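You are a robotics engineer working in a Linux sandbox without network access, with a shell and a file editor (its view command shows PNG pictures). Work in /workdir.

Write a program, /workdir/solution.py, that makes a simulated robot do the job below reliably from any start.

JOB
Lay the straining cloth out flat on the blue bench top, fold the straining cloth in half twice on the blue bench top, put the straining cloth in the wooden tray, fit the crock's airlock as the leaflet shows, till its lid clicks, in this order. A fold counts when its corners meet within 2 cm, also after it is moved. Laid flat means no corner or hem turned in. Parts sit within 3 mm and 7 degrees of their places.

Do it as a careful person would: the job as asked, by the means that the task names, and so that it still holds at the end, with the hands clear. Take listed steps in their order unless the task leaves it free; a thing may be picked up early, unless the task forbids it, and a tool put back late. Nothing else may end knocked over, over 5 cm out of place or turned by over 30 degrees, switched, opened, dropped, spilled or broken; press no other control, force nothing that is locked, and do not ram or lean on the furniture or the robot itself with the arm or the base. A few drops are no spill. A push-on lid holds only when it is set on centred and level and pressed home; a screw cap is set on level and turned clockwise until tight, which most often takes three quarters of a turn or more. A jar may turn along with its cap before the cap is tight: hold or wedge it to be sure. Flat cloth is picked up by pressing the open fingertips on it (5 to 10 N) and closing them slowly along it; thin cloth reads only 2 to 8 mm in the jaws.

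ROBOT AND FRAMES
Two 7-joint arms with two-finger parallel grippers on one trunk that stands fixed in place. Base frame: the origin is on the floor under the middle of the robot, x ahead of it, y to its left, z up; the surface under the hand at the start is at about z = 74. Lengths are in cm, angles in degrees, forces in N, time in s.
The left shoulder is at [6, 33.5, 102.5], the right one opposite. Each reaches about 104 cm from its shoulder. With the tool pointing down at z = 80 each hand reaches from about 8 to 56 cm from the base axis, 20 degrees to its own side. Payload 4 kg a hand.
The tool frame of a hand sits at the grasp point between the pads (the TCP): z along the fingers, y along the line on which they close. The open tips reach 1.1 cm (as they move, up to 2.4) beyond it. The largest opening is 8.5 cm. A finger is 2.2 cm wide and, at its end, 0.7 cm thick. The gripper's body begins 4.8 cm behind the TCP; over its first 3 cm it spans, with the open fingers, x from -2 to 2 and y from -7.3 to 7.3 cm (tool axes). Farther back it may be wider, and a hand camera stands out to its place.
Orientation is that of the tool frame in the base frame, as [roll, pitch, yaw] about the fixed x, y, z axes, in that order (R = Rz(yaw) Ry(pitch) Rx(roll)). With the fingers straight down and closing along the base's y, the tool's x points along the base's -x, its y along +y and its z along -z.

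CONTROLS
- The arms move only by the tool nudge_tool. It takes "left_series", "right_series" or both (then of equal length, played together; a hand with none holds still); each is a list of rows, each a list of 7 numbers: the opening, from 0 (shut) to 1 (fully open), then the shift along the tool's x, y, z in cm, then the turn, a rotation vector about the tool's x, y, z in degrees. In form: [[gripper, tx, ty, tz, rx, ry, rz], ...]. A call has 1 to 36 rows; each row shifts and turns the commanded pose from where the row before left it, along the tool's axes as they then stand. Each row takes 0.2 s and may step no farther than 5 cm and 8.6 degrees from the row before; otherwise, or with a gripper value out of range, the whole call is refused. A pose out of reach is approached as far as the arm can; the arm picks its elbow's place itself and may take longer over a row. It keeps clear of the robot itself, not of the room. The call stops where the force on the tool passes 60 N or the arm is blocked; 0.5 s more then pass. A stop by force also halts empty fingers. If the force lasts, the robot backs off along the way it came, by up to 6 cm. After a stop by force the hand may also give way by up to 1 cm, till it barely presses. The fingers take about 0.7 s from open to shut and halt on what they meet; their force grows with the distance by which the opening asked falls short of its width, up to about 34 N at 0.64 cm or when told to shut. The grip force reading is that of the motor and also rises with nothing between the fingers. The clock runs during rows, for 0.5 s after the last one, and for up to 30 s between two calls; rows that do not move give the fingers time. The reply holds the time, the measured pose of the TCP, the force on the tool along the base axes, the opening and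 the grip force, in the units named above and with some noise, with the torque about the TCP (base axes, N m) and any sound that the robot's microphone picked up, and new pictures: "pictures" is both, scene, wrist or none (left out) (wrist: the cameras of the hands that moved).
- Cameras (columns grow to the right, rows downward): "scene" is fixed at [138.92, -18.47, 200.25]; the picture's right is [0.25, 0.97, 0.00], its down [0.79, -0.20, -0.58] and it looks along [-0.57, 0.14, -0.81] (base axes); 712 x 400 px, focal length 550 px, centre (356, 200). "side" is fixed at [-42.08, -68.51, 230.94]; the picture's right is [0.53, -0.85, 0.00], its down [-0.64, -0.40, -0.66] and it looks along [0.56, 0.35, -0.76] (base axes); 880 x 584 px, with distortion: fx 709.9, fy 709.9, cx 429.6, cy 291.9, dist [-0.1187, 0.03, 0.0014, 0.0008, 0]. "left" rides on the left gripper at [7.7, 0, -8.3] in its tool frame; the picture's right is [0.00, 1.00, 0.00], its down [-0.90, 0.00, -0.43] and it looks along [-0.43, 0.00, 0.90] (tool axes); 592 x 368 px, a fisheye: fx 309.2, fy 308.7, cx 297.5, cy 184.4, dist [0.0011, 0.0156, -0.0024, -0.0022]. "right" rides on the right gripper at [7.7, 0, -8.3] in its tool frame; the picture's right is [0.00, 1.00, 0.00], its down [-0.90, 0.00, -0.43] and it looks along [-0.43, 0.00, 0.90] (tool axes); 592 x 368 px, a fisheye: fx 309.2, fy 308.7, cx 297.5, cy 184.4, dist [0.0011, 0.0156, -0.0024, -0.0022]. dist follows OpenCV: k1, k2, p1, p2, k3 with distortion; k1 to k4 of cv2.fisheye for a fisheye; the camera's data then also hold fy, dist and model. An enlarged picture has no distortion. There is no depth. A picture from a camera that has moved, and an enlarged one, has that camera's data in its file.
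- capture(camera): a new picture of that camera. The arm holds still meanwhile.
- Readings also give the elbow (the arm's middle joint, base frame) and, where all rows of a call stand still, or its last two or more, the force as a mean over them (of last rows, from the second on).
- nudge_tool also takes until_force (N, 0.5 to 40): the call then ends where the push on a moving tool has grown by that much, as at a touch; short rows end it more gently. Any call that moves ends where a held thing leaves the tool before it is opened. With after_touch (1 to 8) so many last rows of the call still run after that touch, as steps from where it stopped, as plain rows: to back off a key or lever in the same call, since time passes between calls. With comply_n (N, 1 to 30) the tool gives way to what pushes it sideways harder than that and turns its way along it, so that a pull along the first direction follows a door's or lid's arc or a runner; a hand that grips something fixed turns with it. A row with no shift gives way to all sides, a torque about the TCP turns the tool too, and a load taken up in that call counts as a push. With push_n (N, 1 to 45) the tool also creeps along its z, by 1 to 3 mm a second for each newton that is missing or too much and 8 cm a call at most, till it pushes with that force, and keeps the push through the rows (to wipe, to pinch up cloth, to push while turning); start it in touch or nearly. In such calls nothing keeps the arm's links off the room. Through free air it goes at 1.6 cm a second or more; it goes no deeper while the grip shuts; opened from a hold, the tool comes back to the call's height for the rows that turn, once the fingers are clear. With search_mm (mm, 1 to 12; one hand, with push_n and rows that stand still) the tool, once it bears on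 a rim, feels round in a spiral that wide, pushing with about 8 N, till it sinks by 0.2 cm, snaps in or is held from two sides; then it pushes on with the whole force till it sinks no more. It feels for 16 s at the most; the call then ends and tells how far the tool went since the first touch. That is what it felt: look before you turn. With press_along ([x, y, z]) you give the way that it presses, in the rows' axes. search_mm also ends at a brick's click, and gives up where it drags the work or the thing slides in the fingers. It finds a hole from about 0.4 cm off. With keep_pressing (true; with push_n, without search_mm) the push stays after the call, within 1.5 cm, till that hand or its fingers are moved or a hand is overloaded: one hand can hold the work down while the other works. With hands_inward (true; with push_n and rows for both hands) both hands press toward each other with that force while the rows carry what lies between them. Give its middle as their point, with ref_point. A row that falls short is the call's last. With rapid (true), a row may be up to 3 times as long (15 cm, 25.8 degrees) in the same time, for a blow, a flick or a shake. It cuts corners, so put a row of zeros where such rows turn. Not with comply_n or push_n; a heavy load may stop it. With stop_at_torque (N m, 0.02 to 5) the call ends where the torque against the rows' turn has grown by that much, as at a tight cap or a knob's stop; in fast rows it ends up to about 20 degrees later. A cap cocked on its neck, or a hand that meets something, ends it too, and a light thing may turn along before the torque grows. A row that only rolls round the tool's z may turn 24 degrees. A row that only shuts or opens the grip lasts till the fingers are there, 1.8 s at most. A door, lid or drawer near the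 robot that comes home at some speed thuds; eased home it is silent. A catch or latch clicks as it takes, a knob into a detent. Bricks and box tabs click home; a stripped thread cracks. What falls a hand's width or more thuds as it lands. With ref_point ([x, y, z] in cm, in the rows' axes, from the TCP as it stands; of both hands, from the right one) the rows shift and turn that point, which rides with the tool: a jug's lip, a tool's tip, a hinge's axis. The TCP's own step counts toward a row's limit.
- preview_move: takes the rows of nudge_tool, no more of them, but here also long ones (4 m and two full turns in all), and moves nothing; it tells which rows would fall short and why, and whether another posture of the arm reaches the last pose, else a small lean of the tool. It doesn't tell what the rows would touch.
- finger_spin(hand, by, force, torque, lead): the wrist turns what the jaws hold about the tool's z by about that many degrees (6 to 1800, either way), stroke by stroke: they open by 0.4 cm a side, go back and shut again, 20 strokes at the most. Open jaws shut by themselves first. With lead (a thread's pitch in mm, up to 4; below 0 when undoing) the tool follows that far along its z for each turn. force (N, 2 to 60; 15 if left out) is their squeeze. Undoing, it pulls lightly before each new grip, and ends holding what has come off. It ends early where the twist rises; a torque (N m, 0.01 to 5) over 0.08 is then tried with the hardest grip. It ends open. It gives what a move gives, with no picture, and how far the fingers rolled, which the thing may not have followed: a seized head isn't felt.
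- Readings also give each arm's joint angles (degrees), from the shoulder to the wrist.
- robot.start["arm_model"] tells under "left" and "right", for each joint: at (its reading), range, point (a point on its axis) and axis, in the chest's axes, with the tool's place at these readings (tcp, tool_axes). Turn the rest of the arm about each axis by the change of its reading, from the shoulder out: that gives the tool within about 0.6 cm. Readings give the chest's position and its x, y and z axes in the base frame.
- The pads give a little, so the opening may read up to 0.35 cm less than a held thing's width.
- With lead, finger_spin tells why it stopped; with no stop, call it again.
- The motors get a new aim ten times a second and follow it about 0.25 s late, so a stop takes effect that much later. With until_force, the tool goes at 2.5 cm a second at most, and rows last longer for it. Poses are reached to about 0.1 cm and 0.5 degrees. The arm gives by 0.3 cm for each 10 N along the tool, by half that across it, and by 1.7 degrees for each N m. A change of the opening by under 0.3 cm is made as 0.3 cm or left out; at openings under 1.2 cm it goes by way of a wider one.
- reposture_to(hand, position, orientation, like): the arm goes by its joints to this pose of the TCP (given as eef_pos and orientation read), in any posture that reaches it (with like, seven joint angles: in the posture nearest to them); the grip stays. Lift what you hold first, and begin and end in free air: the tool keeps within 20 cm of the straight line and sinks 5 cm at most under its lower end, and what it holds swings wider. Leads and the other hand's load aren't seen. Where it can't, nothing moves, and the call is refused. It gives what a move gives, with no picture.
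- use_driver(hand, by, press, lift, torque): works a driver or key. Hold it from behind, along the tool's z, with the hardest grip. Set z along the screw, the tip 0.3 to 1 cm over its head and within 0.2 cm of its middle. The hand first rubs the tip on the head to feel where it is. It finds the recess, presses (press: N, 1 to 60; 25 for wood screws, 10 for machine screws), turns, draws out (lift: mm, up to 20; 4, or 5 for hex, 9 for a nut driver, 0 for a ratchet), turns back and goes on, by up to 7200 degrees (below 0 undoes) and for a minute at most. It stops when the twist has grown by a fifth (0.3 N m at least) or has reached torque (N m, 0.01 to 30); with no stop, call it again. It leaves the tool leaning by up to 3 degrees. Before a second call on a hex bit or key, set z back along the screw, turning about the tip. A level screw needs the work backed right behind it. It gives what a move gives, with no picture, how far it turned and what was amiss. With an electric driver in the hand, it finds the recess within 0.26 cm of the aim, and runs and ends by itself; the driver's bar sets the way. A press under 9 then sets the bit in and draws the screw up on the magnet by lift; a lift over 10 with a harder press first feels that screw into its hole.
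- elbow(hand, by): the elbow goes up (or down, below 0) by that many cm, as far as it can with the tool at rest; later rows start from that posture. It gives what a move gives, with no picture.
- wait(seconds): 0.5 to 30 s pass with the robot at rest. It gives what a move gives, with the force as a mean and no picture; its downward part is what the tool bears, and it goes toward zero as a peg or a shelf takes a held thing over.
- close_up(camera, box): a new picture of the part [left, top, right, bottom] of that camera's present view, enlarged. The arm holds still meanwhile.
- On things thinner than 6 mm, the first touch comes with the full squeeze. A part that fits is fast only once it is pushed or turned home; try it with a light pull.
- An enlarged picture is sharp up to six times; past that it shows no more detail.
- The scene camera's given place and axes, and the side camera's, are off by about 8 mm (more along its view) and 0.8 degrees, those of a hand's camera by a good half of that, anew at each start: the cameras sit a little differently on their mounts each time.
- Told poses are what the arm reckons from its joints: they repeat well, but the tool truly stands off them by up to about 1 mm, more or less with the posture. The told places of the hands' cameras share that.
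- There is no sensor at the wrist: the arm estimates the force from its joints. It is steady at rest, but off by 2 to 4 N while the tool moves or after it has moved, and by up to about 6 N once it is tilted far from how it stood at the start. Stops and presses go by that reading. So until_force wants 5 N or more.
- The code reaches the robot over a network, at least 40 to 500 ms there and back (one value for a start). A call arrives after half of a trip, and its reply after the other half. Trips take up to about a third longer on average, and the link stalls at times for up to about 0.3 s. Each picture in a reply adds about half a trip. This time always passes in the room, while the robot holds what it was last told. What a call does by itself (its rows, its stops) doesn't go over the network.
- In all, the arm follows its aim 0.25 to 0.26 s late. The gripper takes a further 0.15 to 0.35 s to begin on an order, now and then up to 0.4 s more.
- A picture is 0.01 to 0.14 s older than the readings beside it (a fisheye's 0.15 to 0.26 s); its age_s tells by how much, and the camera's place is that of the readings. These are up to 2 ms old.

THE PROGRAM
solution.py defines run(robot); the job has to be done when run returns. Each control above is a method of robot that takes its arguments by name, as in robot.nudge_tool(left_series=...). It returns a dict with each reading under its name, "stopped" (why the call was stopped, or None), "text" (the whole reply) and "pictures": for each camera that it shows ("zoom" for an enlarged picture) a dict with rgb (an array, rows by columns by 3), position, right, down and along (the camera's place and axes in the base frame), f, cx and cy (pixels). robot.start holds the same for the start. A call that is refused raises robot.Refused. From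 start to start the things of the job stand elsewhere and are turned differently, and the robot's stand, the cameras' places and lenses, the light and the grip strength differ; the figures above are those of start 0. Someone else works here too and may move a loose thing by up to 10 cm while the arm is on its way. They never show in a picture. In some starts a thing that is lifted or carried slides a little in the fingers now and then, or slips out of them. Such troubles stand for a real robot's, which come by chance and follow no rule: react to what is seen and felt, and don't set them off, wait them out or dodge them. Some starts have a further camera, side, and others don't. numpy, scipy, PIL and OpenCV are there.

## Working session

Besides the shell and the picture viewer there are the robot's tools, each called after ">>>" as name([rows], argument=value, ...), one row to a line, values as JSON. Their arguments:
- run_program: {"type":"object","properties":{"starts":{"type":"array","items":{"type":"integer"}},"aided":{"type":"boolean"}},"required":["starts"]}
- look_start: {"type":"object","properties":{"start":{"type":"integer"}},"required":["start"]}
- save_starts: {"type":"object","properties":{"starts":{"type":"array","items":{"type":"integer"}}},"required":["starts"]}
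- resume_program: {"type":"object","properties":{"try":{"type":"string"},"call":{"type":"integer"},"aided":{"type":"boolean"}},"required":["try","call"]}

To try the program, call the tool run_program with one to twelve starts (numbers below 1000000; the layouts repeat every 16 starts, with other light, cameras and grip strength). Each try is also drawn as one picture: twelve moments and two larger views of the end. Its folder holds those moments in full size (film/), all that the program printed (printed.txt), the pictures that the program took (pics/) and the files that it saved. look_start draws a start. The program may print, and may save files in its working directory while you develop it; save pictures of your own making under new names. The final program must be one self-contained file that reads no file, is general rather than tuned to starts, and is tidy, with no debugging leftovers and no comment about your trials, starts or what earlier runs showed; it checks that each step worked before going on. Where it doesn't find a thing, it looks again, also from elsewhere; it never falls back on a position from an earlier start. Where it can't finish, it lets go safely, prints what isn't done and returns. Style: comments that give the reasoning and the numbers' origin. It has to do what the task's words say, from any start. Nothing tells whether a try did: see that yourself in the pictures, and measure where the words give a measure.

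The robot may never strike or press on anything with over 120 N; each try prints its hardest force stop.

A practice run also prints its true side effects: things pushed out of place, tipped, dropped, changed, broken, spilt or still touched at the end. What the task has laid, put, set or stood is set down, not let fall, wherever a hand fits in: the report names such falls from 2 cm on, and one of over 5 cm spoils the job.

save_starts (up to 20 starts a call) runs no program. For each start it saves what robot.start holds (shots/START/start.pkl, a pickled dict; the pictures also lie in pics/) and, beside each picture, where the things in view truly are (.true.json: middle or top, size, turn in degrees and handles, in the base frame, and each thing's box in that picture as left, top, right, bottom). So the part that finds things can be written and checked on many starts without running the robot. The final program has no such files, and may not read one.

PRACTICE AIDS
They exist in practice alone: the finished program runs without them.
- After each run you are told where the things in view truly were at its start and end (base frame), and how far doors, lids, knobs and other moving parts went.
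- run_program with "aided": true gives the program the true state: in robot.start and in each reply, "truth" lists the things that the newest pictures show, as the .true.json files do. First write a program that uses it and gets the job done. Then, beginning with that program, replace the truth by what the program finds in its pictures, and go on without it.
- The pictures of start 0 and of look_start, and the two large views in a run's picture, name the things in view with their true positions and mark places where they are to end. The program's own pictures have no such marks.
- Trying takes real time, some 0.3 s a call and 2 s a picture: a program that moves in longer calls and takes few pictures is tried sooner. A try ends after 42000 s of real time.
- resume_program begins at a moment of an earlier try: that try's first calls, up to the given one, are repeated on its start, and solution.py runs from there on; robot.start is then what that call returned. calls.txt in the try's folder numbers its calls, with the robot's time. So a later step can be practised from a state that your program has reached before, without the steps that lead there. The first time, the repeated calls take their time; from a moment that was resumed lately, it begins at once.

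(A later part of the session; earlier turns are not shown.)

```bash
cd /workdir; (OMP_NUM_THREADS=1 ./r.sh mock2.py 1 7 > v/mock.txt 2>&1 &) ; cat src/a_geom.py src/b_arms.py | grep -v '#DEV$'
```

```text
"""Lay the straining cloth flat, fold it twice, put it in the tray, then fit the crock's airlock.

Everything is found with the two hand cameras. Lengths are in cm, angles in degrees, forces in N, all in the
base frame. "Near" and "far" are as the robot sees them.
"""
import math
from collections import namedtuple

import cv2
import numpy as np
from scipy import ndimage as ndi
from scipy.cluster.hierarchy import fcluster, linkage
from scipy.optimize import least_squares, minimize
from scipy.spatial.transform import Rotation as Rot

HANDS = ('left', 'right')
SIDE = {'left': 1, 'right': -1}
AHEAD, LEFT, UP = np.eye(3)

# From the robot's description.
TOP = 74.0                              # the bench top
OPEN = 8.5                              # largest opening
TIP = 2.4                               # shut fingertips beyond the tool point
FINGER_HALF, FINGER_THICK = 1.1, 0.7
CAMERA = np.array([7.7, 0, -8.3])       # hand camera in the tool frame
CAMERA_TILT = 25.5                      # its axis against the fingers
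# From the arm model: the wrist lies 31 cm behind the tool point, and the elbow's range keeps it between 24 and
# 73.5 cm from the shoulder. A few cm are kept in hand at either end.
WRIST, NEAREST, FARTHEST = 31.0, 29.0, 69.0
UPPER_ARM, FOREARM = 42.0, 31.4


class Trouble(Exception):
    """A step did not do what it should."""


# ------------------------------------------------------------------------------------------------ geometry

def unit(v):
    v = np.asarray(v, float)
    return v / (np.linalg.norm(v) + 1e-9)


def distance(a, b):
    return np.linalg.norm(np.asarray(a) - np.asarray(b), axis=-1)


def heading(angle):
    return np.array([math.cos(math.radians(angle)), math.sin(math.radians(angle))])


def angle_of(v):
    return math.degrees(math.atan2(v[1], v[0]))


def wrap(angle, period=360):
    return (angle + period / 2) % period - period / 2


def across(v):
    """v turned a quarter to the left."""
    return np.array([-v[1], v[0]])


def turned(axis, angle):
    return Rot.from_rotvec(unit(axis) * angle, degrees=True).as_matrix()


def spun(points, angle):
    return np.asarray(points) @ turned(UP, angle)[:2, :2].T


def angle_between(R0, R1):
    return math.degrees(Rot.from_matrix(R0.T @ R1).magnitude())


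def grid(reach, step):
    """Offsets that fill a square."""
    line = np.arange(-reach, reach + step / 2, step)
    return np.stack(np.meshgrid(line, line), -1).reshape(-1, 2)


# ---------------------------------------------------------------------------------------------- hand poses

# A waypoint: tool point, tool axes, opening and least number of rows. None keeps what there is.
Way = namedtuple('Way', 'p R gap rows', defaults=(None, None, None, 1))


def shoulder(hand):
    return np.array([6, 33.5 * SIDE[hand], 102.5])


def downward(azimuth=0.0, lean=0.0):
    """Fingers down, the camera toward the azimuth, and the fingers leaning that way too."""
    return turned(UP, azimuth) @ turned(LEFT, -lean) @ np.diag([1.0, -1, -1])


def sideways(hand, dip, roll=0.0, toe=0.0):
    """Fingers toward the other hand, dip below level and toe toward the far side.

    At roll 0 the pads face up and down and the camera is on the far side; rolling to -180 takes it round
    underneath, the way that the edge of a cloth turns as it is folded away from the robot.
    """
    s = SIDE[hand]
    return turned(UP, s * toe) @ turned(AHEAD, s * (dip - 90)) @ downward(-s * roll)


def swing_and_roll(hand, R):
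    """R as a swing of the fingers from straight down and a roll about them, which follows the last joint."""
    axis = np.cross(-UP, R[:, 2])
    swing = unit(axis) * math.degrees(math.atan2(np.linalg.norm(axis), -R[2, 2]))
    azimuth = angle_of(Rot.from_rotvec(-swing, degrees=True).apply(R[:, 0]))
    return np.r_[swing, wrap(-SIDE[hand] * azimuth + 22) - 22]


def from_swing_and_roll(hand, turn):
    return Rot.from_rotvec(turn[:3], degrees=True).as_matrix() @ downward(-SIDE[hand] * turn[3])


def tip_length(gap):
    """The fingers move on a linkage: 2.4 cm beyond the tool point when shut, 1.1 when open."""
    return np.interp(gap, [0, 2.6, 4.24, 6.45, OPEN], [TIP, 2.38, 2.22, 1.79, 1.09])


def tip_at(tip, R, gap=None, rows=1):
    """The waypoint at which the fingers, when shut, end at tip."""
    return Way(np.asarray(tip, float) - TIP * R[:, 2], R, gap, rows)


def above(xy, height, R, gap=0.0):
    """The waypoint with the middle of the fingertips over xy and their lowest edge so high over the bench."""
    lowest = FINGER_HALF * abs(R[2, 0]) + (gap / 2 + FINGER_THICK) * abs(R[2, 1])
    return Way(np.r_[xy, TOP + height + lowest] - tip_length(gap) * R[:, 2], R, gap)


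def touching(xy, height, R, gap=0.0):
    """As above, but with that end of leaning fingertips over xy which touches first."""
    return above(xy + R[:2, 0] * FINGER_HALF * np.clip(R[2, 0] / 0.1, -1, 1), height, R, gap)


def arm_at(hand, way):
    """From the shoulder to the wrist, and how far the upper arm leans from upright with the elbow at its highest."""
    reach = way.p - WRIST * way.R[:, 2] - shoulder(hand)
    span = np.linalg.norm(reach)
    return reach, math.acos(reach[2] / span) - math.acos(min(1, (UPPER_ARM ** 2 + span ** 2 - FOREARM ** 2)
                                                             / (2 * UPPER_ARM * span)))


def elbow_at(hand, way):
    """From the shoulder to the elbow at its highest, and from there to the wrist."""
    reach, lean = arm_at(hand, way)
    upper = UPPER_ARM * (unit(reach * (1, 1, 0)) * math.sin(lean) + UP * math.cos(lean))
    return upper, reach - upper


def strain(hand, way):
    """By about how many cm the arm would have to stretch or fold too far, or bring the wrist in too near.

    The upper arm has to lean forward by 8 degrees: where it stands upright, the shoulder's joints line up and swing.
    """
    reach, lean = arm_at(hand, way)
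    span = np.linalg.norm(reach)
    return max(0.0, span - FARTHEST, NEAREST - span, (math.radians(8) - lean) * UPPER_ARM)


def wrist_at(hand, way):
    """How far the wrist is bent and rolled. Its limits are 117 and 175 degrees."""
    x, y, z = unit(elbow_at(hand, way)[1]) @ way.R
    return math.degrees(math.acos(z)), abs(angle_of((x, y)))


def cramp(hand, way):
    """By how many degrees the wrist comes too near to its limits, or to being straight, where it flips."""
    bend, roll = wrist_at(hand, way)
    return max(0, bend - 100, 18 - bend) + max(0, roll - 140) * min(1, bend / 40)


def dipped(hand, pose, dip):
    """pose(dip), or with the fingers as much steeper as the wrist needs."""
    return min((pose(dip + more) for more in range(0, 31, 3)), key=lambda way: max(110, wrist_at(hand, way)[0]))


def eased(hand, way):
    """The waypoint, moved level toward the shoulder or away from it as far as the arm needs."""
    inward = unit((shoulder(hand) - way.p + WRIST * way.R[:, 2]) * (1, 1, 0))
    return min((way._replace(p=way.p + inward * k) for k in sorted(range(-10, 25), key=abs)),
               key=lambda each: strain(hand, each))


def within_reach(hand, tip, R, toward=None):
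    """R, with the fingers leaned away from the shoulder, or in a given direction, as little as reaches tip."""
    axis = np.cross(np.asarray(tip) - shoulder(hand) if toward is None else toward, UP)
    for lean in range(0, 57, 2):
        leaned = turned(axis, lean) @ R
        if distance(tip - (TIP + WRIST) * leaned[:, 2], shoulder(hand)) < FARTHEST:
            break
    return leaned


def hand_balls(way):
    """Centres and radii of balls that cover fingers, linkage, body, wrist and cameras."""
    gap = way.gap or 0.0
    tip = tip_length(gap)
    finger = [(gap / 2 + 0.3, tip - 0.8, 1.1), (gap / 2 + 0.6, tip - 2.5, 1.3), (gap / 2 + 1.3, tip - 4.5, 1.7),
              (3.6 + gap * 0.2, -5.0, 2.0), (3.6 + gap * 0.2, -7.0, 2.1)]
    balls = np.array([(0, s * y, z, r) for s in (1, -1) for y, z, r in finger]
                     + [(0, 0, -9, 4.0), (0, 0, -13, 4.5), (0, 0, -18, 4.7), (0, 0, -24, 4.7), (0, 0, -30, 5.0),
                        (8.2, 0, -9.0, 2.6), (5.5, 2.5, -15.5, 2.6), (5.5, -2.5, -15.5, 2.6)])
    return way.p + balls[:, :3] @ way.R.T, balls[:, 3]


def clearance(way, posts):
    """Least gap between a hand and upright cylinders (x, y, radius, top)."""
    centres, radii = hand_balls(way)
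    least = 99.0
    for x, y, radius, top in posts:
        beside, over = distance(centres[:, :2], (x, y)) - radius, centres[:, 2] - top
        gaps = np.where((beside > 0) & (over > 0), np.hypot(beside, over), np.maximum(beside, over))
        least = min(least, (gaps - radii).min())
    return least


def arm_balls(hand, way):
    """Those of the hand, and more along the arm: 5 cm, and the 1.5 cm by which the robot keeps clear of itself."""
    (centres, radii), (upper, fore), steps = hand_balls(way), elbow_at(hand, way), np.linspace(0.2, 1, 6)[:, None]
    return np.r_[centres, shoulder(hand) + np.r_[upper * steps, upper + fore * steps[:-1]]], np.r_[radii, [6.5] * 11]


def arms_apart(left, right):
    """Least gap between the arms, each given by its balls."""
    return (distance(left[0][:, None], right[0][None]) - left[1][:, None] - right[1][None]).min()


# -------------------------------------------------------------------------------------------------- motion

class Arms:
    """Turns waypoints in the base frame into the rows of nudge_tool, and keeps track of what was commanded."""

    # Above the crock and out of the other hand's way.
    REST = {hand: Way(np.array([49.0, 31 * SIDE[hand], 102]), downward(), OPEN) for hand in HANDS}

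    def __init__(self, robot):
        self.robot, self.last = robot, robot.start
        self.opening = {hand: min(OPEN, self.gap(hand)) for hand in HANDS}
        self.p, self.R, self.turn = {}, {}, {}
        for hand in HANDS:
            self.aim_from(hand, *self.pose(hand)[:2], roll=self.joints(hand)[6])

    def pose(self, hand):
        R = Rot.from_euler('xyz', self.last[hand + '_orientation'], degrees=True).as_matrix()
        return Way(np.array(self.last[hand + '_eef_pos'], float), R, self.gap(hand))

    def joints(self, hand):
        return np.array(self.last[hand + '_joint angles'], float)

    def gap(self, hand):
        return self.last[hand + '_finger_gap']

    def tip(self, hand):
        return self.p[hand] + TIP * self.R[hand][:, 2]

    def aim_from(self, hand, p, R, roll=None):
        """Take p and R as the commanded pose, with the roll that is nearest to the one so far."""
        turn = swing_and_roll(hand, R)
        roll = self.turn[hand][3] if roll is None else roll
        turn[3] = roll + wrap(turn[3] - roll)
        self.p[hand], self.R[hand], self.turn[hand] = p, R, turn

    def shifted(self, hand, by, gap=None, rows=1):
        return Way(self.p[hand] + by, None, gap, rows)

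    def raised(self, hand, z):
        rise = z - self.p[hand][2]
        return Way(eased(hand, Way(self.p[hand] + rise * UP, self.R[hand])).p) if rise > 0 else None

    def rows_to(self, ways, step):
        """Rows that take each hand straight to its waypoint, all hands arriving together."""
        ends, count = {}, 1
        for hand, way in ways.items():
            p = self.p[hand] if way.p is None else way.p
            turn = self.turn[hand] if way.R is None else swing_and_roll(hand, way.R)
            tenths = [from_swing_and_roll(hand, each) for each in np.linspace(self.turn[hand], turn, 11)]
            angle = 10 * max(map(angle_between, tenths, tenths[1:]))        # a row may turn 8.6 degrees
            count = max(count, way.rows, math.ceil(distance(p, self.p[hand]) / step), math.ceil(angle / 8.3))
            ends[hand] = (p, turn)
        rows = {hand: [] for hand in ways}
        for hand, (p, turn) in ends.items():
            if ways[hand].gap is not None:
                self.opening[hand] = float(np.clip(ways[hand].gap, 0, OPEN))
            for each in np.linspace(self.turn[hand], turn, count + 1)[1:]:
                R = from_swing_and_roll(hand, each)
                rotation = Rot.from_matrix(self.R[hand].T @ R).as_rotvec(degrees=True)
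                row = np.r_[self.opening[hand] / OPEN, self.R[hand].T @ (p - self.p[hand]) / count, rotation]
                rows[hand].append(row.tolist())
                self.R[hand] = R
            self.p[hand], self.turn[hand] = p, turn
        return rows

    def play(self, plan, step=4.8, **options):
        """Play a list of waypoints for each hand. Returns why the move ended early, if it did."""
        rows = {hand: [] for hand in plan}
        for ways in zip(*plan.values()):
            if any(ways):
                for hand, more in self.rows_to({hand: way or Way() for hand, way in zip(plan, ways)}, step).items():
                    rows[hand] += more
        count = len(next(iter(rows.values())))
        if not count:
            return None
        size = math.ceil(count / math.ceil(count / 36))
        for first in range(0, count, size):
            series = {hand + '_series': rows[hand][first:first + size] for hand in plan}
            self.last = self.robot.nudge_tool(**series, **options)
            stopped = self.last['stopped'] or ('out of reach' if 'out of reach' in self.last['text'] else None)
            if stopped:
                break
        if stopped or 'push_n' in options:
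            for hand in plan:
                p, R = self.pose(hand)[:2]
                # Along the tool the arm gives 0.3 cm for 10 N, and the pads a little more.
                give = 0.04 * (R[:, 2] @ self.last[hand + '_contact_force']) if 'push_n' in options else 0.0
                steady = angle_between(R, self.R[hand]) < 3
                self.aim_from(hand, p - give * R[:, 2], self.R[hand] if steady else R,
                              roll=None if steady else self.joints(hand)[6] - 40)
        return stopped

    def go(self, plan, step=4.8, within=0.6):
        """A move through free air, checked against the readings and corrected. Two degrees count as 1 cm."""
        stopped = self.play(plan, step)
        aims = {hand: Way(self.p[hand], self.R[hand]) for hand in plan}
        for attempt in range(4):
            if stopped:
                raise Trouble('a move was stopped: ' + stopped[:80])
            errors = {hand: max(distance(self.pose(hand).p, aim.p), (angle_between(self.pose(hand).R, aim.R) - 1) / 2)
                      for hand, aim in aims.items()}
            off = [hand for hand in plan if errors[hand] > within]
            if not off:
                return
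            if attempt == 3 or attempt and max(errors.values()) > 3:
                break
            if attempt:                                 # the first time, the arm may just be late
                for hand in off:
                    self.aim_from(hand, *self.pose(hand)[:2])
            stopped = self.play({hand: [aims[hand]] for hand in off}, min(step, 3))
        for hand in off:
            self.aim_from(hand, *self.pose(hand)[:2])
        if max(errors.values()) > 1.5:
            raise Trouble('the %s hand did not get where it should' % off[0])

    def lift_elbow(self, hand, beyond):
        """Elbows drift down and out, toward the wall, as the hands turn. The third joint tells how far."""
        if abs(self.joints(hand)[2]) > beyond:
            try:
                self.last = self.robot.elbow(hand=hand, by=30)
            except self.robot.Refused:
                pass

    def go_warily(self, plan, step=4.8):
        """Where the left arm reaches across, a sinking elbow flips its wrist, so it is lifted at every waypoint."""
        for ways in zip(*plan.values()):
            self.go({hand: [way._replace(rows=5)] for hand, way in zip(plan, ways)}, step, 1.5)
            self.lift_elbow('left', 20)

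    def flipped(self, hand):
        """Whether shoulder or wrist have gone over into a posture with less room."""
        q = self.joints(hand)
        return q[1] < 0 or q[5] < 0 or abs(q[2]) > 70

    def rest(self, hands=HANDS):
        """Up and back to the resting place, with the elbow up and the wrist bent down."""
        def way_home(hand):                             # a flipped arm would swing its elbow out on the way
            return [self.raised(hand, 98), None if self.flipped(hand) else self.REST[hand]]

        if self.play({hand: way_home(hand) for hand in hands}):
            for hand in hands:
                self.play({hand: way_home(hand)})
        for hand in hands:
            rest = self.REST[hand]
            if self.flipped(hand) or distance(self.pose(hand).p, rest.p) > 3:
                orientation = Rot.from_matrix(rest.R).as_euler('xyz', degrees=True).tolist()
                self.last = self.robot.reposture_to(hand=hand, position=rest.p.tolist(), orientation=orientation,
                                                    like=[0, 20, 0, 85, 0, 75, 0])
                self.aim_from(hand, *self.pose(hand)[:2], roll=0)
            self.lift_elbow(hand, 35)

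    def make_room(self, y):
        """The right hand waits as far out as y, since the left one will work near its resting place."""
        x, _, z = self.REST['right'].p
        self.play({'right': [self.raised('right', 98), eased('right', Way(np.array([x, y, z]), downward(), OPEN))]})

    def squeeze(self, hands):
        """On thin cloth the fingers often halt with a weak grip; easing them and shutting again gives the full one."""
        for _ in range(3):
            weak = [hand for hand in hands if self.last[hand + '_gripper_force'] < 18]
            if weak:
                self.play({hand: [Way(gap=max(0.33, self.gap(hand) + 0.08), rows=3), Way(gap=0, rows=3)]
                           for hand in weak})
```

```bash
cd /workdir; cat src/c_see.py src/d_find.py | grep -v '#DEV$'
```

```text
# ------------------------------------------------------------------------------------------------- cameras

class Picture:
    """A picture taken from a hand's pose, the camera moved by its mount's error (shift and turn, tool frame)."""

    def __init__(self, data, pose, error=np.zeros(6)):
        self.data, self.rgb, self.pose = data, data['rgb'], pose
        self.position = np.asarray(data['position']) + pose.R @ error[:3]
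        axes = np.c_[data['right'], data['down'], data['along']]
        self.axes = Rot.from_rotvec(pose.R @ error[3:], degrees=True).as_matrix() @ axes

    def project(self, points):
        x, y, z = np.moveaxis((np.asarray(points) - self.position) @ self.axes, -1, 0)
        data = self.data
        if data.get('model') == 'fisheye':
            radius = np.hypot(x, y) + 1e-9
            angle = np.arctan2(radius, z)
            scale = angle * (1 + sum(k * angle ** (2 * n + 2) for n, k in enumerate(data['dist']))) / radius
        else:
            scale = 1 / np.maximum(z, 1e-3)
        return np.stack([data['cx'] + data['f'] * x * scale, data['cy'] + data.get('fy', data['f']) * y * scale], -1)

    def on_level(self, points, z):
        """Where points seem to lie if they are taken to be at the height z."""
        rays = np.asarray(points) - self.position
        return self.position[:2] + rays[..., :2] * (z - self.position[2]) / rays[..., 2:]


def sample(image, rows, columns):
    return ndi.map_coordinates(image, [rows, columns], order=1, mode='nearest')


def mount_error(data, pose):
    """The error of a hand camera's told place, from where the pads of the open fingers show in its picture.

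    Work is done close to the fingers, and there this leaves less than 1 mm.
    """
    # Outline of a pad in the tool frame: outer front edge, tip, inner edge of the tip, inner back edge. The
    # tip's front corner is rounded, so the outline runs a quarter of a cm inside the pad's full width.
    corners = np.array([(0.84, 5.11, 0.35), (0.84, 5.11, 1.05), (0.84, 4.26, 1.05), (-1.1, 4.26, 1.05),
                        (-1.1, 4.26, -2.5)])
    points, ahead = [], []
    for s in (1, -1):
        for a, b, count in zip(corners * (1, s, 1), corners[1:] * (1, s, 1), (4, 6, 12, 16)):
            points += [a + (b - a) * k for k in np.linspace(0.2, 0.8, count)]
            ahead += [unit(b - a) * 0.05 * s] * count
    R, told = pose.R, Picture(data, pose)
    points = pose.p + np.array(points) @ R.T
    along = told.project(points + np.array(ahead) @ R.T) - told.project(points)
    outward = np.c_[-along[:, 1], along[:, 0]] / np.linalg.norm(along, axis=1)[:, None]
    light = cv2.GaussianBlur(data['rgb'].max(2).astype(np.float32) + 15, (0, 0), 0.8)

    def brightening(image, pixels, width):
        outer, inner = pixels + outward * width, pixels - outward * width
        return sample(image, outer[..., 1], outer[..., 0]) - sample(image, inner[..., 1], inner[..., 0])

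    # A coarse search over shifts of three times the stated error, then a fit to the edges themselves.
    best, error = -1, None
    for depth in np.arange(-1.6, 1.61, 0.2):
        shifts = np.c_[grid(1.3, 0.07), np.full(len(grid(1.3, 0.07)), depth)] @ told.axes.T
        scores = np.clip(brightening(np.log(light), told.project(points - shifts[:, None]), 2.5), -0.3, 0.4).mean(1)
        if scores.max() > best:
            best, error = scores.max(), np.r_[R.T @ shifts[scores.argmax()], 0, 0, 0]
    for reach in (4, 3):
        pixels = Picture(data, pose, error).project(points)
        steps = np.arange(-reach, reach + 0.01, 0.1)
        rise = brightening(light, pixels + steps[:, None, None] * outward, 0.7)
        edges, clear = pixels + steps[rise.argmax(0), None] * outward, rise.max(0) > 8

        def misfit(e):
            off = ((Picture(data, pose, e).project(points) - edges) * outward).sum(1)
            return np.r_[off * clear, e / 0.33]         # the mounts are good to about 0.33 cm and degrees an axis

        error = least_squares(misfit, error, loss='soft_l1').x
    return error


def disk(radius):
    return cv2.getStructuringElement(cv2.MORPH_ELLIPSE, (2 * round(radius) + 1,) * 2)


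def largest(mask):
    labels, count = ndi.label(mask)
    return labels == np.bincount(labels[mask]).argmax() if count else mask


class Plan:
    """A picture seen from straight above, as if everything in it lay at the height z."""

    def __init__(self, picture, centre, half, z=TOP, density=10):
        self.picture, self.z, self.density = picture, z, density
        self.origin = np.asarray(centre[:2], float) - half
        rows, columns = (np.ones(2) * half * 2 * density).astype(int)
        self.points = self.place(np.stack(np.mgrid[:rows, :columns], -1))
        points = np.dstack([self.points, np.full((rows, columns), z)])
        pixels = picture.project(points).astype(np.float32)
        self.rgb = cv2.remap(picture.rgb, pixels[..., 0], pixels[..., 1], cv2.INTER_LINEAR,
                             borderMode=cv2.BORDER_REPLICATE)
        self.seen = ((pixels > 1) & (pixels < np.array(picture.rgb.shape[1::-1]) - 2)).all(2)
        rays = (points - picture.position) / distance(points, picture.position)[..., None]
        for ball, radius in list(zip(*hand_balls(picture.pose)))[:10]:      # the hand's own fingers
            self.seen &= rays @ unit(ball - picture.position) < math.cos(radius / distance(ball, picture.position))
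        # Colours are log ratios, which shade doesn't change, and the bench's blue takes out the camera's cast:
        # against white it has 0.28 more blue and 0.18 more green than red.
        light = np.log(cv2.GaussianBlur(self.rgb.astype(np.float32), (0, 0), 0.8) + 3)
        ratios = light[..., :1] - light[..., [2, 1]]
        blue = (ratios[..., 0] < -0.12) & self.seen
        cast = np.median(ratios[blue], 0) + (0.28, 0.18) if blue.mean() > 0.05 else (0, 0)
        self.warm, self.red = np.moveaxis(ratios - cast, -1, 0)
        self.hue, self.strength = np.degrees(np.arctan2(self.red, self.warm)), np.hypot(self.red, self.warm)
        self.light = light.max(2) - (np.median(light.max(2)[blue]) if blue.any() else light.mean())

    def place(self, cells):
        return self.origin + np.asarray(cells) / self.density

    def at(self, layer, points):
        cells = (np.asarray(points) - self.origin) * self.density
        return sample(layer.astype(np.float32), cells[..., 0], cells[..., 1])

    def coloured(self, hues, least):
        return (self.hue > hues[0]) & (self.hue < hues[1]) & (self.strength > least) & self.seen

    def bench(self):
        return (self.warm < -0.08) & (self.red > -0.42) & (self.light > -0.8) & self.seen

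    def morph(self, mask, operation, radius):
        return cv2.morphologyEx(mask.astype(np.uint8), operation, disk(radius * self.density)) > 0

    def rim(self, mask):
        contours = cv2.findContours(mask.astype(np.uint8), cv2.RETR_EXTERNAL, cv2.CHAIN_APPROX_NONE)[0]
        return self.place(max(contours, key=len)[:, 0, ::-1])

    def hidden_by(self, posts):
        """What upright cylinders (x, y, radius, top) cover in this view."""
        mask = np.zeros(self.seen.shape, np.uint8)
        for x, y, radius, top in posts:
            rings = [np.r_[(x, y) + radius * heading(a), z] for a in range(0, 360, 30) for z in (TOP, top)]
            cells = (self.picture.on_level(rings, self.z) - self.origin) * self.density
            cv2.fillConvexPoly(mask, cv2.convexHull(cells[:, ::-1].round().astype(np.int32)), 1)
        return mask > 0


class Eyes:
    """The two hand cameras."""

    def __init__(self, arms):
        self.arms = arms
        self.error = {hand: np.zeros(6) for hand in HANDS}
        # Whole pictures with the fingers wide open.
        self.plain = {hand: [Picture(arms.robot.start['pictures'][hand], arms.pose(hand))] for hand in HANDS}

    def viewpoint(self, hand, position, azimuth=0.0, lean=CAMERA_TILT):
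        """The waypoint that puts the camera at position. Where it stays short of that, it leans toward there."""
        R = downward(azimuth, lean)
        camera = eased(hand, Way(position - R @ CAMERA, R)).p + R @ CAMERA
        short = (position - camera)[:2] @ heading(azimuth)
        R = downward(azimuth, lean + math.degrees(math.atan2(short, camera[2] - TOP)))
        return eased(hand, Way(camera - R @ CAMERA, R, OPEN))

    def aim(self, ways):
        """Go up, over to the waypoints, and let the arms come to rest: a picture is up to 0.26 s old."""
        arms = self.arms
        for last_go in (False, True):
            try:
                arms.go({hand: [arms.raised(hand, 100), way, Way()] for hand, way in ways.items()})
                if last_go or not any(map(arms.flipped, ways)):
                    return
            except Trouble:
                if last_go:
                    raise
            arms.rest(list(ways))

    def whole(self, hand):
        data = self.arms.robot.capture(camera=hand)['pictures'][hand]
        picture = Picture(data, self.arms.pose(hand), self.error[hand])
        if picture.pose.gap > OPEN - 0.1:
            self.plain[hand].append(picture)
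        return picture

    def calibrate(self, hand):
        """Returns the pictures taken so far, corrected. In their mean the background fades and the fingers stay."""
        last, mean = self.plain[hand][-1], np.mean([each.rgb for each in self.plain[hand]], 0)
        self.error[hand] = mount_error(dict(last.data, rgb=mean), last.pose)
        self.plain[hand] = [Picture(each.data, each.pose, self.error[hand]) for each in self.plain[hand]]
        return self.plain[hand][1:]

    def enlarged(self, hand, centre, half):
        """An enlarged picture of the level square around centre."""
        pose, earlier = self.arms.pose(hand), self.plain[hand][0]
        square = np.asarray(centre) + np.c_[grid(half, half), np.zeros(9)]
        pixels = earlier.project(earlier.pose.p + (square - pose.p) @ pose.R @ earlier.pose.R.T)
        size = np.array(earlier.rgb.shape[1::-1])
        low = np.clip(pixels.min(0), 0, size - 40)
        box = np.r_[low, np.clip(pixels.max(0), low + 40, size)].astype(int)
        reply = self.arms.robot.close_up(camera=hand, box=box.tolist())
        return Picture(reply['pictures']['zoom'], pose, self.error[hand])

# ------------------------------------------------------------------------------------------ finding things

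# Sizes as measured in the pictures. The bench stands square to the robot, with walls behind and on the left and
# the leaflet on its last third.
BENCH_LENGTH, BENCH_DEPTH, LEAFLET = 125.6, 69.6, 43.0
TRAY_SIDE, TRAY_SHORT_SIDE, TRAY_WALL, TRAY_FLOOR, TRAY_TOP = 26.7, 25.7, 0.8, 74.4, 77.5
NECK_TOP = 89.2

Bench = namedtuple('Bench', 'edge right left')          # x of the near edge, y of the two ends
Tray = namedtuple('Tray', 'centre angle size')          # size along the angle and across it

# Radius and height of what shows from above, its hues and their least strength. The cup is white.
Look = namedtuple('Look', 'radius height hues strength')
LOOKS = {'crock': Look(5.5, 8.8, (16, 34), 0.35), 'ring': Look(2.75, 1.0, (-140, -50), 0.13),
         'lid': Look(2.05, 2.2, (33, 60), 0.4), 'block': Look(3.4, 3.0, (8, 28), 0.3),
         'bung': Look(1.75, 2.8, (24, 42), 0.6), 'cup': Look(1.7, 4.5, None, 0.45),
         'float': Look(0.9, 3.4, (-25, 16), 0.2)}


def border(plan, axis, sign):
    """About where the blue top begins, coming along an axis from below (sign 1) or above (-1), if that shows."""
    blue = largest(plan.morph(plan.bench(), cv2.MORPH_OPEN, 0.6))
    blue, seen, places = (np.moveaxis(layer, axis, 0)[::sign] for layer in (blue, plan.seen, plan.points[..., axis]))
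    first, lines = blue.argmax(0), np.arange(blue.shape[1])
    usable = (first > 3) & seen[np.maximum(first - 3, 0), lines]
    if usable.sum() < 10 * plan.density:
        return None
    return sign * np.percentile(sign * places[first, lines][usable], 15)    # things and glare only hide the border


def find_bench(pictures):
    plans = [Plan(picture, picture.position, np.array([32, 55]), density=4) for picture in pictures]
    edges, ends = ([place for place in (border(plan, *way) for plan in plans) if place is not None]
                   for way in ((0, 1), (1, -1)))
    if not edges or not ends:
        return None
    return Bench(np.median(edges), max(ends) - BENCH_LENGTH, max(ends))


def edge_near(picture, x, lines, reach):
    """x of the bench's edge: the sharpest change of colour near x along the given lines of y. None if unclear."""
    half = np.ptp(lines) / 2
    plan = Plan(picture, (x, min(lines) + half), np.array([reach, half]) + 0.3, density=20)
    change = np.linalg.norm(ndi.gaussian_filter(plan.rgb.astype(np.float32), (2, 4, 0), order=(1, 0, 0)), axis=2)
    columns = ((np.asarray(lines) - plan.origin[1]) * plan.density).astype(int)
    columns = columns[plan.seen[:, columns].all(0)]
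    places = plan.points[change[:, columns].argmax(0), 0, 0]
    agreeing = abs(places[:, None] - places) < 0.15
    if len(places) < 8 or agreeing.sum(1).max() < 0.4 * len(places):
        return None
    return places[agreeing[agreeing.sum(1).argmax()]].mean()


def find_tray(picture, bench):
    """The rectangle of the tray's size that most of the wood's outline lies on, if that is two sides or more.

    So neither cloth that touches the tray matters, nor floor and wall, which are brown too, right behind it.
    """
    plan = Plan(picture, picture.position, 40, TRAY_TOP, 6)
    x, y = np.moveaxis(picture.on_level(np.dstack([plan.points, np.full(plan.seen.shape, TRAY_TOP)]), TOP), -1, 0)
    on_bench = (x > bench.edge + 0.7) & (x < bench.edge + BENCH_DEPTH - 0.7) & (y > bench.right + 0.7)
    wood = plan.coloured((5, 31), 0.3) & on_bench
    wood = largest(plan.morph(plan.morph(wood, cv2.MORPH_CLOSE, 0.2), cv2.MORPH_OPEN, 0.4))
    if wood.sum() < 150 * plan.density ** 2:
        return None
    rim, middle = plan.rim(wood), plan.points[wood].mean(0)
    rim = rim[plan.at(plan.morph(on_bench & plan.seen, cv2.MORPH_ERODE, 0.5), rim) > 0.5] - middle
    nadir, height = picture.position[:2] - middle, picture.position[2]
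    line, shifts, best = np.arange(-25, 25, 0.1), np.arange(-5, 5, 0.05), (0, None)
    for angle in np.arange(-45, 45, 0.5):
        counts = [ndi.gaussian_filter1d(np.histogram(places, np.r_[line, 25])[0] * 5.0 / plan.density, 2)
                  for places in spun(rim, -angle).T]    # at a peak, the cm of outline on that line
        for size in np.array([(TRAY_SIDE, TRAY_SHORT_SIDE), (TRAY_SHORT_SIDE, TRAY_SIDE)]):
            votes = []
            for count, span, under in zip(counts, size, spun(nadir, -angle)):
                sides = shifts[:, None] + (-span / 2, span / 2) - under
                # Of a wall that faces the camera, the outline shows the foot, which seems nearer to it than the rim.
                sides *= np.where(sides * (1, -1) > 0, (height - TRAY_TOP) / (height - TOP), 1)
                votes.append(np.interp(under + sides, line + 0.05, count).sum(1))
            votes = np.array(votes)
            if votes.max(1).sum() > best[0] and votes.max(1).min() > 12:
                best = (votes.max(1).sum(), Tray(middle + spun(shifts[votes.argmax(1)], angle), angle, size))
    return best[1] if best[0] > 35 else None


def tray_posts(tray):
    offsets = [offset for offset in grid(1, 0.2) if abs(offset).max() > 0.9]
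    return [(*(tray.centre + spun(offset * (tray.size / 2 - 0.8), tray.angle)), 1.2, TRAY_TOP) for offset in offsets]


def posts_of(things):
    """Upright cylinders (x, y, radius, top) round the things; the cup may be standing or lying."""
    shapes = {'crock': [(5.75, 85), (3.5, 87), (2.0, NECK_TOP)], 'cup': [(2.0, 81), (4.0, 77.4)],
              'block': [(4.4, 77)], 'float': [(0.9, 78)]}
    return [(*xy, radius, top) for name, xy in things.items()
            for radius, top in shapes.get(name, [(LOOKS[name].radius, TOP + LOOKS[name].height)])]


def coloured_like(plan, name):
    look = LOOKS[name]
    if look.hues is None:                               # warmer or lighter than the top round it, glare or not
        warmer, lighter = (layer - ndi.median_filter(layer[::4, ::4], 3 * plan.density).repeat(4, 0).repeat(4, 1)
                           [:len(layer), :layer.shape[1]] for layer in (plan.warm, plan.light))
        return ((warmer > 0.12) | (lighter > 0.2)) & (plan.strength < look.strength)
    return plan.coloured(look.hues, look.strength)


def find_things(pictures, bench, known=(), skip=()):
    """Where the crock and the small things stand, as far as they show. known: posts of what isn't sought.

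    Each is sought as a patch of its colour and size with blue top round it, at its own height so that the views
    agree; what has been found hides what lies behind it.
    """
    centre, half, density = (bench.edge + LEAFLET / 2 + 2, bench.left - 35), np.array([LEAFLET / 2 + 6, 37]), 5
    things, posts = {}, list(known)
    for name, look in LOOKS.items():
        if name in skip:
            continue
        plans = [Plan(picture, centre, half, TOP + look.height, density) for picture in pictures]
        shown = [plan.seen & ~plan.hidden_by(posts) for plan in plans]

        def share(masks, inner, outer):
            radii = np.hypot(*np.mgrid[-40:41, -40:41]) / density
            kernel = ((radii >= inner) & (radii <= outer)).astype(np.float32)
            part, whole = (cv2.filter2D(np.sum(layers, 0, dtype=np.float32), -1, kernel / kernel.sum())
                           for layers in ([mask & each for mask, each in zip(masks, shown)], shown))
            return part / (whole + 0.15)

        own, blue = [coloured_like(plan, name) for plan in plans], [plan.bench() for plan in plans]
        hole = {'ring': 2.0, 'bung': 0.6}.get(name, 0)
        around = (look.radius + 1.2, look.radius + 2.4)
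        score = share(own, hole, look.radius - 0.1) * (1 - share(own, *around)) * (0.3 + 0.7 * share(blue, *around))
        if hole:
            score *= 1 - share(own, 0, hole - 0.3) / 2
        x, y = np.moveaxis(plans[0].points, -1, 0)
        score *= (x > bench.edge) & (x < bench.edge + LEAFLET - 1) & (y < bench.left)
        if score.max() > 0.2:
            things[name] = plans[0].points[largest(score > 0.9 * score.max())].mean(0)
            posts.append((*things[name], look.radius + 0.8, posts_of({name: things[name]})[0][3]))
    return things
```

```bash
cd /workdir; cat src/f_cloth_see.py src/g_site.py | grep -v '#DEV$'; sed -n 328,362p src/h_cloth.py
```

```text
# ------------------------------------------------------------------------------------------ seeing the cloth

WIDTH, LENGTH = 34.4, 39.0              # along the hems and between them
STRIPE = 3.9                            # from a hem to the middle of its pair of stripes
WHOLE = [(LENGTH, WIDTH), (WIDTH, LENGTH)]

# Corners go near left, near right, far right, far left. size is (depth, width), as it should be. The tips are
# where the cloth comes nearest to the corners, the gaps how near, and spill how far it sticks out of the rectangle.
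Outline = namedtuple('Outline', 'corners angle size tips gaps spill')


def sides_of(outline):
    """Lengths of the near, right, far and left side."""
    return distance(outline.corners, np.roll(outline.corners, -1, 0))


def cloth_mask(plan, allowed):
    """The largest patch of cream with red stripes, out to the sharpest edge round it."""
    allowed = allowed & plan.seen
    stripes = plan.coloured((30, 70), 0.3) & allowed
    burnt = plan.rgb[..., :2].min(2) > 243              # in a bright picture the cream turns white
    pale = (plan.warm > 0.05) & (plan.strength < 0.42) & (abs(plan.red) < 0.16) & (plan.light > -0.7) | burnt
    patches = plan.morph(pale & allowed | stripes, cv2.MORPH_CLOSE, 0.3)
    patches = plan.morph(patches, cv2.MORPH_OPEN, 0.4)          # without the joints of the floor
    core = largest(plan.morph(ndi.binary_fill_holes(patches), cv2.MORPH_OPEN, 1.0))
    if (core & pale).sum() < 50 * plan.density ** 2:
        return None
    # Glare turns the blue top grey, so only what is nearly as warm as the cloth, or clearly blue, is sure.
    cream, zone = np.percentile(plan.warm[core & pale], 60), plan.morph(core, cv2.MORPH_DILATE, 1.6)
    markers = np.zeros(core.shape, np.int32)
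    wood = plan.morph(plan.coloured((5, 28), 0.45), cv2.MORPH_OPEN, 0.5)
    markers[(plan.warm < cream - 0.28) | wood | ~allowed | ~zone] = 1
    sure = pale & (plan.warm > cream - 0.09) | burnt | stripes
    markers[plan.morph(sure & patches & zone, cv2.MORPH_ERODE, 0.1)] = 2
    grown = cv2.watershed(np.ascontiguousarray(plan.rgb), markers) == 2
    return ndi.binary_fill_holes(largest(plan.morph(grown, cv2.MORPH_OPEN, 0.2)))


def corner_near(picture, guess, *sides):
    """The place near guess from which two edges of the cloth run along sides. Where none shows, guess itself."""
    plan, places, steps = Plan(picture, guess, 7, TOP + 0.2), guess + grid(2.5, 0.1), []
    cream = np.clip((plan.warm + 0.28) / 0.5, 0, 1)     # 0 on the blue top
    for along, inward in (sides, sides[::-1]):
        line = places[:, None] + np.outer(np.arange(0.3, 2.8, 0.3), along)
        step = plan.at(cream, line + 0.2 * inward) - plan.at(cream, line - 0.2 * inward)
        steps.append((step * plan.at(plan.seen, line)).mean(1))
    best = np.argmax(sum(steps))
    return places[best] if min(step[best] for step in steps) > 0.2 else guess


class Cloth:
    """The cloth as one picture shows it."""

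    def __init__(self, plan, mask):
        self.plan, self.mask = plan, mask
        self.open = mask.sum() / plan.density ** 2 / (WIDTH * LENGTH)
        self.centre = plan.points[mask].mean(0)
        self.rim = plan.rim(mask)
        red = plan.coloured((30, 70), 0.3) & plan.morph(mask, cv2.MORPH_ERODE, 0.2)
        self.stripes = plan.points[::2, ::2][red[::2, ::2]]

    def outline(self, sizes):
        """The rectangle of one of the sizes that most of the rim and the stripes agree with.

        The far side counts for less: it is the one that was held last, and may be turned in.
        """
        line, best = np.arange(-60, 60, 0.1), None

        def tally(places, blur):
            return ndi.gaussian_filter1d(np.histogram(places, np.r_[line, 60])[0].astype(float), blur * 10)

        for angle in np.arange(-45, 45, 0.5):
            rim, stripes = (spun(points - self.centre, -angle) for points in (self.rim, self.stripes))
            rims, reds = [tally(each, 0.4) for each in rim.T], [tally(each, 0.9) for each in stripes.T]
            for size in sizes:
                score, middle = 0, []
                for span, edges, red, trust in zip(size, rims, reds, (0.5, 1)):
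                    def at(values, offset):
                        return np.interp(line + offset, line, values)

                    below = np.cumsum(edges)
                    outside = at(below, -span / 2 - 1) + below[-1] - at(below, span / 2 + 1)
                    votes = at(edges, -span / 2) + trust * at(edges, span / 2) - 0.08 * outside
                    if span == LENGTH:
                        votes += at(red, STRIPE - span / 2) + at(red, span / 2 - STRIPE)
                    score += votes.max()
                    middle.append(line[votes.argmax()] + 0.05)
                if best is None or score > best[0]:
                    best = (score, angle, np.array(size), np.array(middle))
        _, angle, size, middle = best
        rim = spun(self.rim - self.centre, -angle) - middle
        corners = np.array([self.corner(size / 2 - rim * signs, size) * -signs + size / 2 * signs
                            for signs in np.array([(-1, 1), (-1, -1), (1, -1), (1, 1)])])
        corners = self.centre + spun(corners + middle, angle)
        tips = self.rim[distance(self.rim[:, None], corners).argmin(0)]
        return Outline(corners, angle, size, tips, distance(tips, corners), (abs(rim) - size / 2).max())

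    def front(self, depth):
        """An outline from the near side alone, which holds even where another side is turned in."""
        def straight_part(angle):
            x = spun(self.rim, -angle)[:, 0]
            lines = x.min() + np.arange(0, 3, 0.1)
            votes = np.exp(-((x[:, None] - lines) / 0.5) ** 2).sum(0)
            return votes.max(), angle, lines[votes.argmax()]

        _, angle, line = max(map(straight_part, np.arange(-30, 30, 0.5)))
        x, y = spun(self.rim, -angle).T
        strip, near = y[abs(x - line - 1.75) < 1.25], []
        for end, inward in ((strip.max(), -1), (strip.min(), 1)):
            beside = x[(abs(y - end - 4 * inward) < 2) & (x < line + 2.5)]
            near.append((np.median(beside) if len(beside) else line, end))
        corners = spun(np.r_[near, np.array(near[::-1]) + (depth, 0)], angle)
        tips = self.rim[distance(self.rim[:, None], corners).argmin(0)]
        return Outline(corners, angle, np.array([depth, np.ptp(strip)]), tips, distance(tips, corners), 0.0)

    @staticmethod
    def corner(rim, size):
        """Where the two sides meet, with the rim given from the rectangle's corner inward. Cloth shears a little."""
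        corner = np.zeros(2)
        for axis in (0, 1):
            along, off = rim[:, 1 - axis], rim[:, axis]
            near = (along > 2.5) & (along < min(14, size[1 - axis] - 2.5)) & (abs(off) < 2)
            if near.sum() > 70:
                line = np.polyfit(along[near], off[near], 1)
                if abs(line[0]) < 0.15 and np.std(off[near] - np.polyval(line, along[near])) < 0.2:
                    corner[axis] = line[1]
        return corner

    def hem_ends(self):
        """Both ends of the longest run of stripes that shows, left one first, with the way it runs there."""
        if len(self.stripes) < 20:
            return None
        tree = linkage(self.stripes, 'single')
        runs = fcluster(tree, max(4.5, tree[-1, 2] - 0.01), 'distance')     # two hems at most; folds hide a few cm
        found = []
        for run in set(runs):
            points = self.stripes[runs == run]
            apart = distance(points[:, None], points[None])
            ends = [(points[apart[end] < 2.5].mean(0), unit(points[end] - points[apart[end] < 6].mean(0)))
                    for end in np.unravel_index(apart.argmax(), apart.shape)]
            found.append((apart.max(), sorted(ends, key=lambda end: -end[0][1])))
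        length, ends = max(found, key=lambda each: each[0])
        return ends if length > 10 else None


# ------------------------------------------------------------------------------------------------ the bench

class Site:
    """The bench and what stands on it, as last seen."""

    def __init__(self, robot):
        self.arms = Arms(robot)
        self.eyes = Eyes(self.arms)
        self.bench = self.tray = self.heap = self.cloth_y = None
        self.things, self.tilts = {}, []

    def survey(self):
        """Find everything with both cameras, from further places if the first two don't show it all."""
        eyes = self.eyes
        for count, (x, y, turn) in enumerate([(52, 21, 90), (56, 21, 0), (66, 36, 0), (50, 36, 0), (66, 16, 0)]):
            eyes.aim({hand: eyes.viewpoint(hand, (x, y * SIDE[hand], 122), -turn * SIDE[hand]) for hand in HANDS})
            for hand in HANDS:
                eyes.whole(hand)
            if count == 0:
                continue
            left, right = (eyes.calibrate(hand) for hand in HANDS)
            self.bench = bench = find_bench(left)
            if bench:
                self.tray = next(filter(None, (find_tray(picture, bench) for picture in right[::-1])), None)
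                self.things = {}
                self.heap = self.cloth_in(right[-1], (bench.left + bench.right) / 2) or self.heap
            if bench and self.tray and self.heap:
                self.cloth_y = self.heap.centre[1]
                self.things = find_things(left, bench, [(*xy, 1.5, TOP + 4) for xy in self.heap.rim[::20]])
                if len(self.things) == len(LOOKS):
                    break
        if 'crock' not in self.things:
            raise Trouble('bench, tray, cloth and crock are not all to be seen')
        self.measure_edge()

    def measure_edge(self):
        """The fingers will work 3 mm from the bench's edge, so it is measured from close by."""
        for y in self.cloth_y + np.array([-16, -28, -4]):
            edge = self.bench.edge
            self.eyes.aim({'right': self.eyes.viewpoint('right', (edge + 8, y, TOP + 25), lean=10)})
            picture = self.eyes.enlarged('right', (edge, y, TOP), 10)
            edge = edge_near(picture, edge, y + np.arange(-8, 8.1, 0.5), 2.5)
            if edge is not None:
                self.bench = self.bench._replace(edge=edge)
                return
        raise Trouble("the bench's edge is not to be seen")

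    def posts(self):
        return posts_of(self.things) + tray_posts(self.tray)

    def cloth_in(self, picture, y, z=TOP + 0.1):
        """The cloth on the bench around y, if the picture shows it."""
        edge, right, left = self.bench
        plan = Plan(picture, (edge + 21, y), 27, z)
        posts = posts_of(self.things)
        if self.tray:
            posts += tray_posts(self.tray) + [(*self.tray.centre, TRAY_SIDE / 2, TRAY_TOP)]
        xs, ys = np.moveaxis(plan.points, -1, 0)
        leaflet = (xs > edge + LEAFLET - 1) & (ys > (left + right) / 2 + 6)
        overhang = (xs > edge - 4.5) & (plan.light > 0)     # the floor and the robot's stand are darker than the top
        mask = cloth_mask(plan, ((xs > edge) | overhang) & (ys > right + 0.3) & ~leaflet & ~plan.hidden_by(posts))
        return None if mask is None else Cloth(plan, mask)

    def see_cloth(self):
        """The cloth from above, with the camera turned and set off so that its fingers are out of the way."""
        edge, right, left = self.bench
        places = [self.cloth_y, right + 63, right + 35]
        while places:
            y = places.pop(0)
            self.eyes.aim({'left': Arms.REST['left'],
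                           'right': self.eyes.viewpoint('right', (edge + 19, y - 12, TOP + 52), 90)})
            picture = self.eyes.enlarged('right', (edge + 21, y, TOP), 27)
            cloth = self.cloth_in(picture, y)
            if cloth is None:
                continue
            if abs(cloth.rim[:, 1] - y).max() > 26 and abs(cloth.centre[1] - y) > 3 and places:
                places[0] = cloth.centre[1]             # it runs out of the picture
                continue
            # From this height the camera's tilt is worth 3 mm; the bench's edge in the same picture takes it out.
            # The tilt stays the same, so the median of all pictures guards against a shadow taken for that edge.
            covered = cloth.plan.points[cloth.mask & (cloth.plan.points[..., 0] < edge + 2), 1]
            free = [line for line in y + np.arange(-26, 26, 0.5) if not (abs(covered - line) < 1.5).any()]
            seen = edge_near(picture, edge, free, 1.2) if len(free) > 8 else None
            if seen is not None:
                self.tilts.append(edge - seen)
            picture.position[0] += np.median(self.tilts or [0])
            self.cloth_y = cloth.centre[1]
            return self.cloth_in(picture, y, TOP + (0.1 if cloth.open > 0.45 else 0.6)) or cloth
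        raise Trouble('the cloth is not to be seen on the bench')

    def see_things(self, skip, gap=OPEN):
        """Find the crock and the small things anew, from two sides."""
        edge, _, left = self.bench
        pictures = []
        for x, y in ((18, -44), (24, -22)):
            self.eyes.aim({'left': self.eyes.viewpoint('left', (edge + x, left + y, 122))._replace(gap=gap)})
            pictures.append(self.eyes.whole('left'))
        things = find_things(pictures, self.bench, skip=skip)
        if 'crock' not in things:
            raise Trouble('the crock is not to be seen')
        self.things = things

    def see_tray(self):
        """Find the tray anew, first where it should be. Returns the picture."""
        edge, right, _ = self.bench
        for x, y in (self.tray.centre, (edge + 42, right + 25), (edge + 28, right + 45)):
            self.eyes.aim({'left': Arms.REST['left'], 'right': self.eyes.viewpoint('right', (x - 9, y, 122))})
            picture = self.eyes.whole('right')
            tray = find_tray(picture, self.bench)
            if tray:
                self.tray = tray
                return picture
        raise Trouble('the tray is not to be seen')

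    def see_cloth_in_tray(self):
        self.see_tray()
        centre, angle, _ = self.tray
        plan = Plan(self.eyes.enlarged('right', np.r_[centre, TRAY_FLOOR], 16), centre, 16, TRAY_FLOOR + 0.6)
        mask = cloth_mask(plan, abs(spun(plan.points - centre, -angle)).max(2) < TRAY_SIDE / 2)
        return None if mask is None else Cloth(plan, mask)

    def move_tray(self, centre, angle, avoid=None):
        """Slide the tray by its left wall, taking hold away from the points to avoid. Returns a picture of it."""
        arms = self.arms
        for _ in range(4):
            picture = self.see_tray()
            tray = self.tray
            if distance(tray.centre, centre) < 2.5 and abs(tray.angle - angle) < 8:
                return picture

            def wall(along, centre=tray.centre, angle=tray.angle):
                return centre + spun((along, (tray.size[1] - TRAY_WALL) / 2), angle)

            along = -6 if avoid is None else max((-6, -9, -3, 0),
                                                 key=lambda along: min(3.5, distance(avoid, wall(along)).min()))
            start, end = wall(along), wall(along, centre, angle)
            lean = min(range(0, 41, 2), key=lambda lean: sum(strain('right', above(xy, 1.6, downward(turn, lean)))
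                                                             for xy, turn in ((start, tray.angle), (end, angle))))
            R = downward(tray.angle, lean)
            arms.go({'right': [eased('right', above(start, 20, R, 3.4)), above(start, 5, R, 3.4)]})
            if not arms.play({'right': [above(start, 1.6, R, 3.4)]}, 0.5, until_force=10):
                arms.play({'right': [Way(gap=0), Way()]})
            if abs(arms.gap('right') - TRAY_WALL) < 0.5:
                ways = [above(wall(along, tray.centre + (centre - tray.centre) * k, turn), 1.75, downward(turn, lean))
                        for k, turn in zip(np.linspace(0, 1, 5), np.linspace(tray.angle, angle, 5))]
                if not arms.play({'right': ways + [above(end, 1.6, ways[-1].R)]}, 2.2):
                    self.tray = tray._replace(centre=np.array(centre), angle=angle)
            arms.play({'right': [Way(gap=3.0), Way(), arms.raised('right', TOP + 10)]}, 3)
        raise Trouble('the tray could not be moved')


        arms.rest()

    def pinch(self, pinches):
        """Press with 7 N and shut slowly, the inner finger staying put, so that only the rim is drawn in."""
        arms = self.arms

        def pose(hand, height, attempt=0):
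            return touching(pinches[hand].xy + 0.7 * attempt * pinches[hand].inward, height, pinches[hand].way.R, PINCH)

        def high(hand):
            xy = pinches[hand].xy
            return above(xy, 22, within_reach(hand, np.r_[xy, TOP + 22], pinches[hand].way.R), PINCH)

        def stroke(hand):
            inward, fingers = np.r_[pinches[hand].inward, 0], arms.R[hand][:, 2]
            return [Way(rows=4)] + [
                arms.shifted(hand, inward * (PINCH - gap) / 2 - fingers * (tip_length(gap) - tip_length(PINCH)), gap)
                for gap in np.linspace(PINCH, 0, 9)[1:]] + [Way(rows=2)]

        empty = list(pinches)
        arms.go(self.both(lambda hand: [arms.raised(hand, 98), high(hand), pose(hand, 10)], empty))
        for attempt in range(3):
            arms.play(self.both(lambda hand: [pose(hand, 2.5, attempt)], empty), 3)
            arms.play(self.both(lambda hand: [pose(hand, 0.45, attempt)], empty), 1.1)
            arms.play(self.both(stroke, empty), push_n=7 + attempt, press_along=self.down(empty))
            arms.play(self.both(lambda hand: [arms.shifted(hand, 0.25 * UP)], empty))
            arms.squeeze(empty)
            empty = [hand for hand in empty if arms.gap(hand) < 0.18]       # two layers read 0.24 or more
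            if not empty:
                return
            arms.play(self.both(lambda hand: [Way(gap=3), arms.shifted(hand, 2 * UP, PINCH)], empty))
        self.let_go(pinches)
        raise Trouble('the pinch took no cloth')

    def let_go(self, hands):
```

```bash
cd /workdir; grep -l REFUSED runs/03[0-7]_*/log.txt | head; grep -h REFUSED runs/03[0-7]_*/log.txt | cut -c1-220 | head -5; sleep 100; cat v/mock.txt | tail -20 | cut -c1-200
```

```text
    hold, seat = self.sight(name, hold)
                 ~~~~~~~~~~^^^^^^^^^^^^
  File "/workdir/src/i_airlock.py", line 319, in sight
    held = self.locate(p + R @ hold.top, edges, 0.8, 1.2, 0.1 if slanting(hold) else 0.3,
                       axis=R @ hold.axis, tilt=9 * (part is CUP), squeezed=R[:, 1] * (part is BUNG))
TypeError: trial.<locals>.locate() got multiple values for argument 'axis'
"""

The above exception was the direct cause of the following exception:

Traceback (most recent call last):
  File "/workdir/mock2.py", line 147, in <module>
    with Pool(os.cpu_count()) as p: r=p.map(one,[(i,int(sys.argv[1])) for i in (map(int,sys.argv[2:]) if sys.argv[2:] else range(15))])
                                      ~~~~~^^^^^^^^^^^^^^^^^^^^^^^^^^^^^^^^^^^^^^^^^^^^^^^^^^^^^^^^^^^^^^^^^^^^^^^^^^^^^^^^^^^^^^^^^^^^
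TypeError: trial.<locals>.locate() got multiple values for argument 'axis'
```

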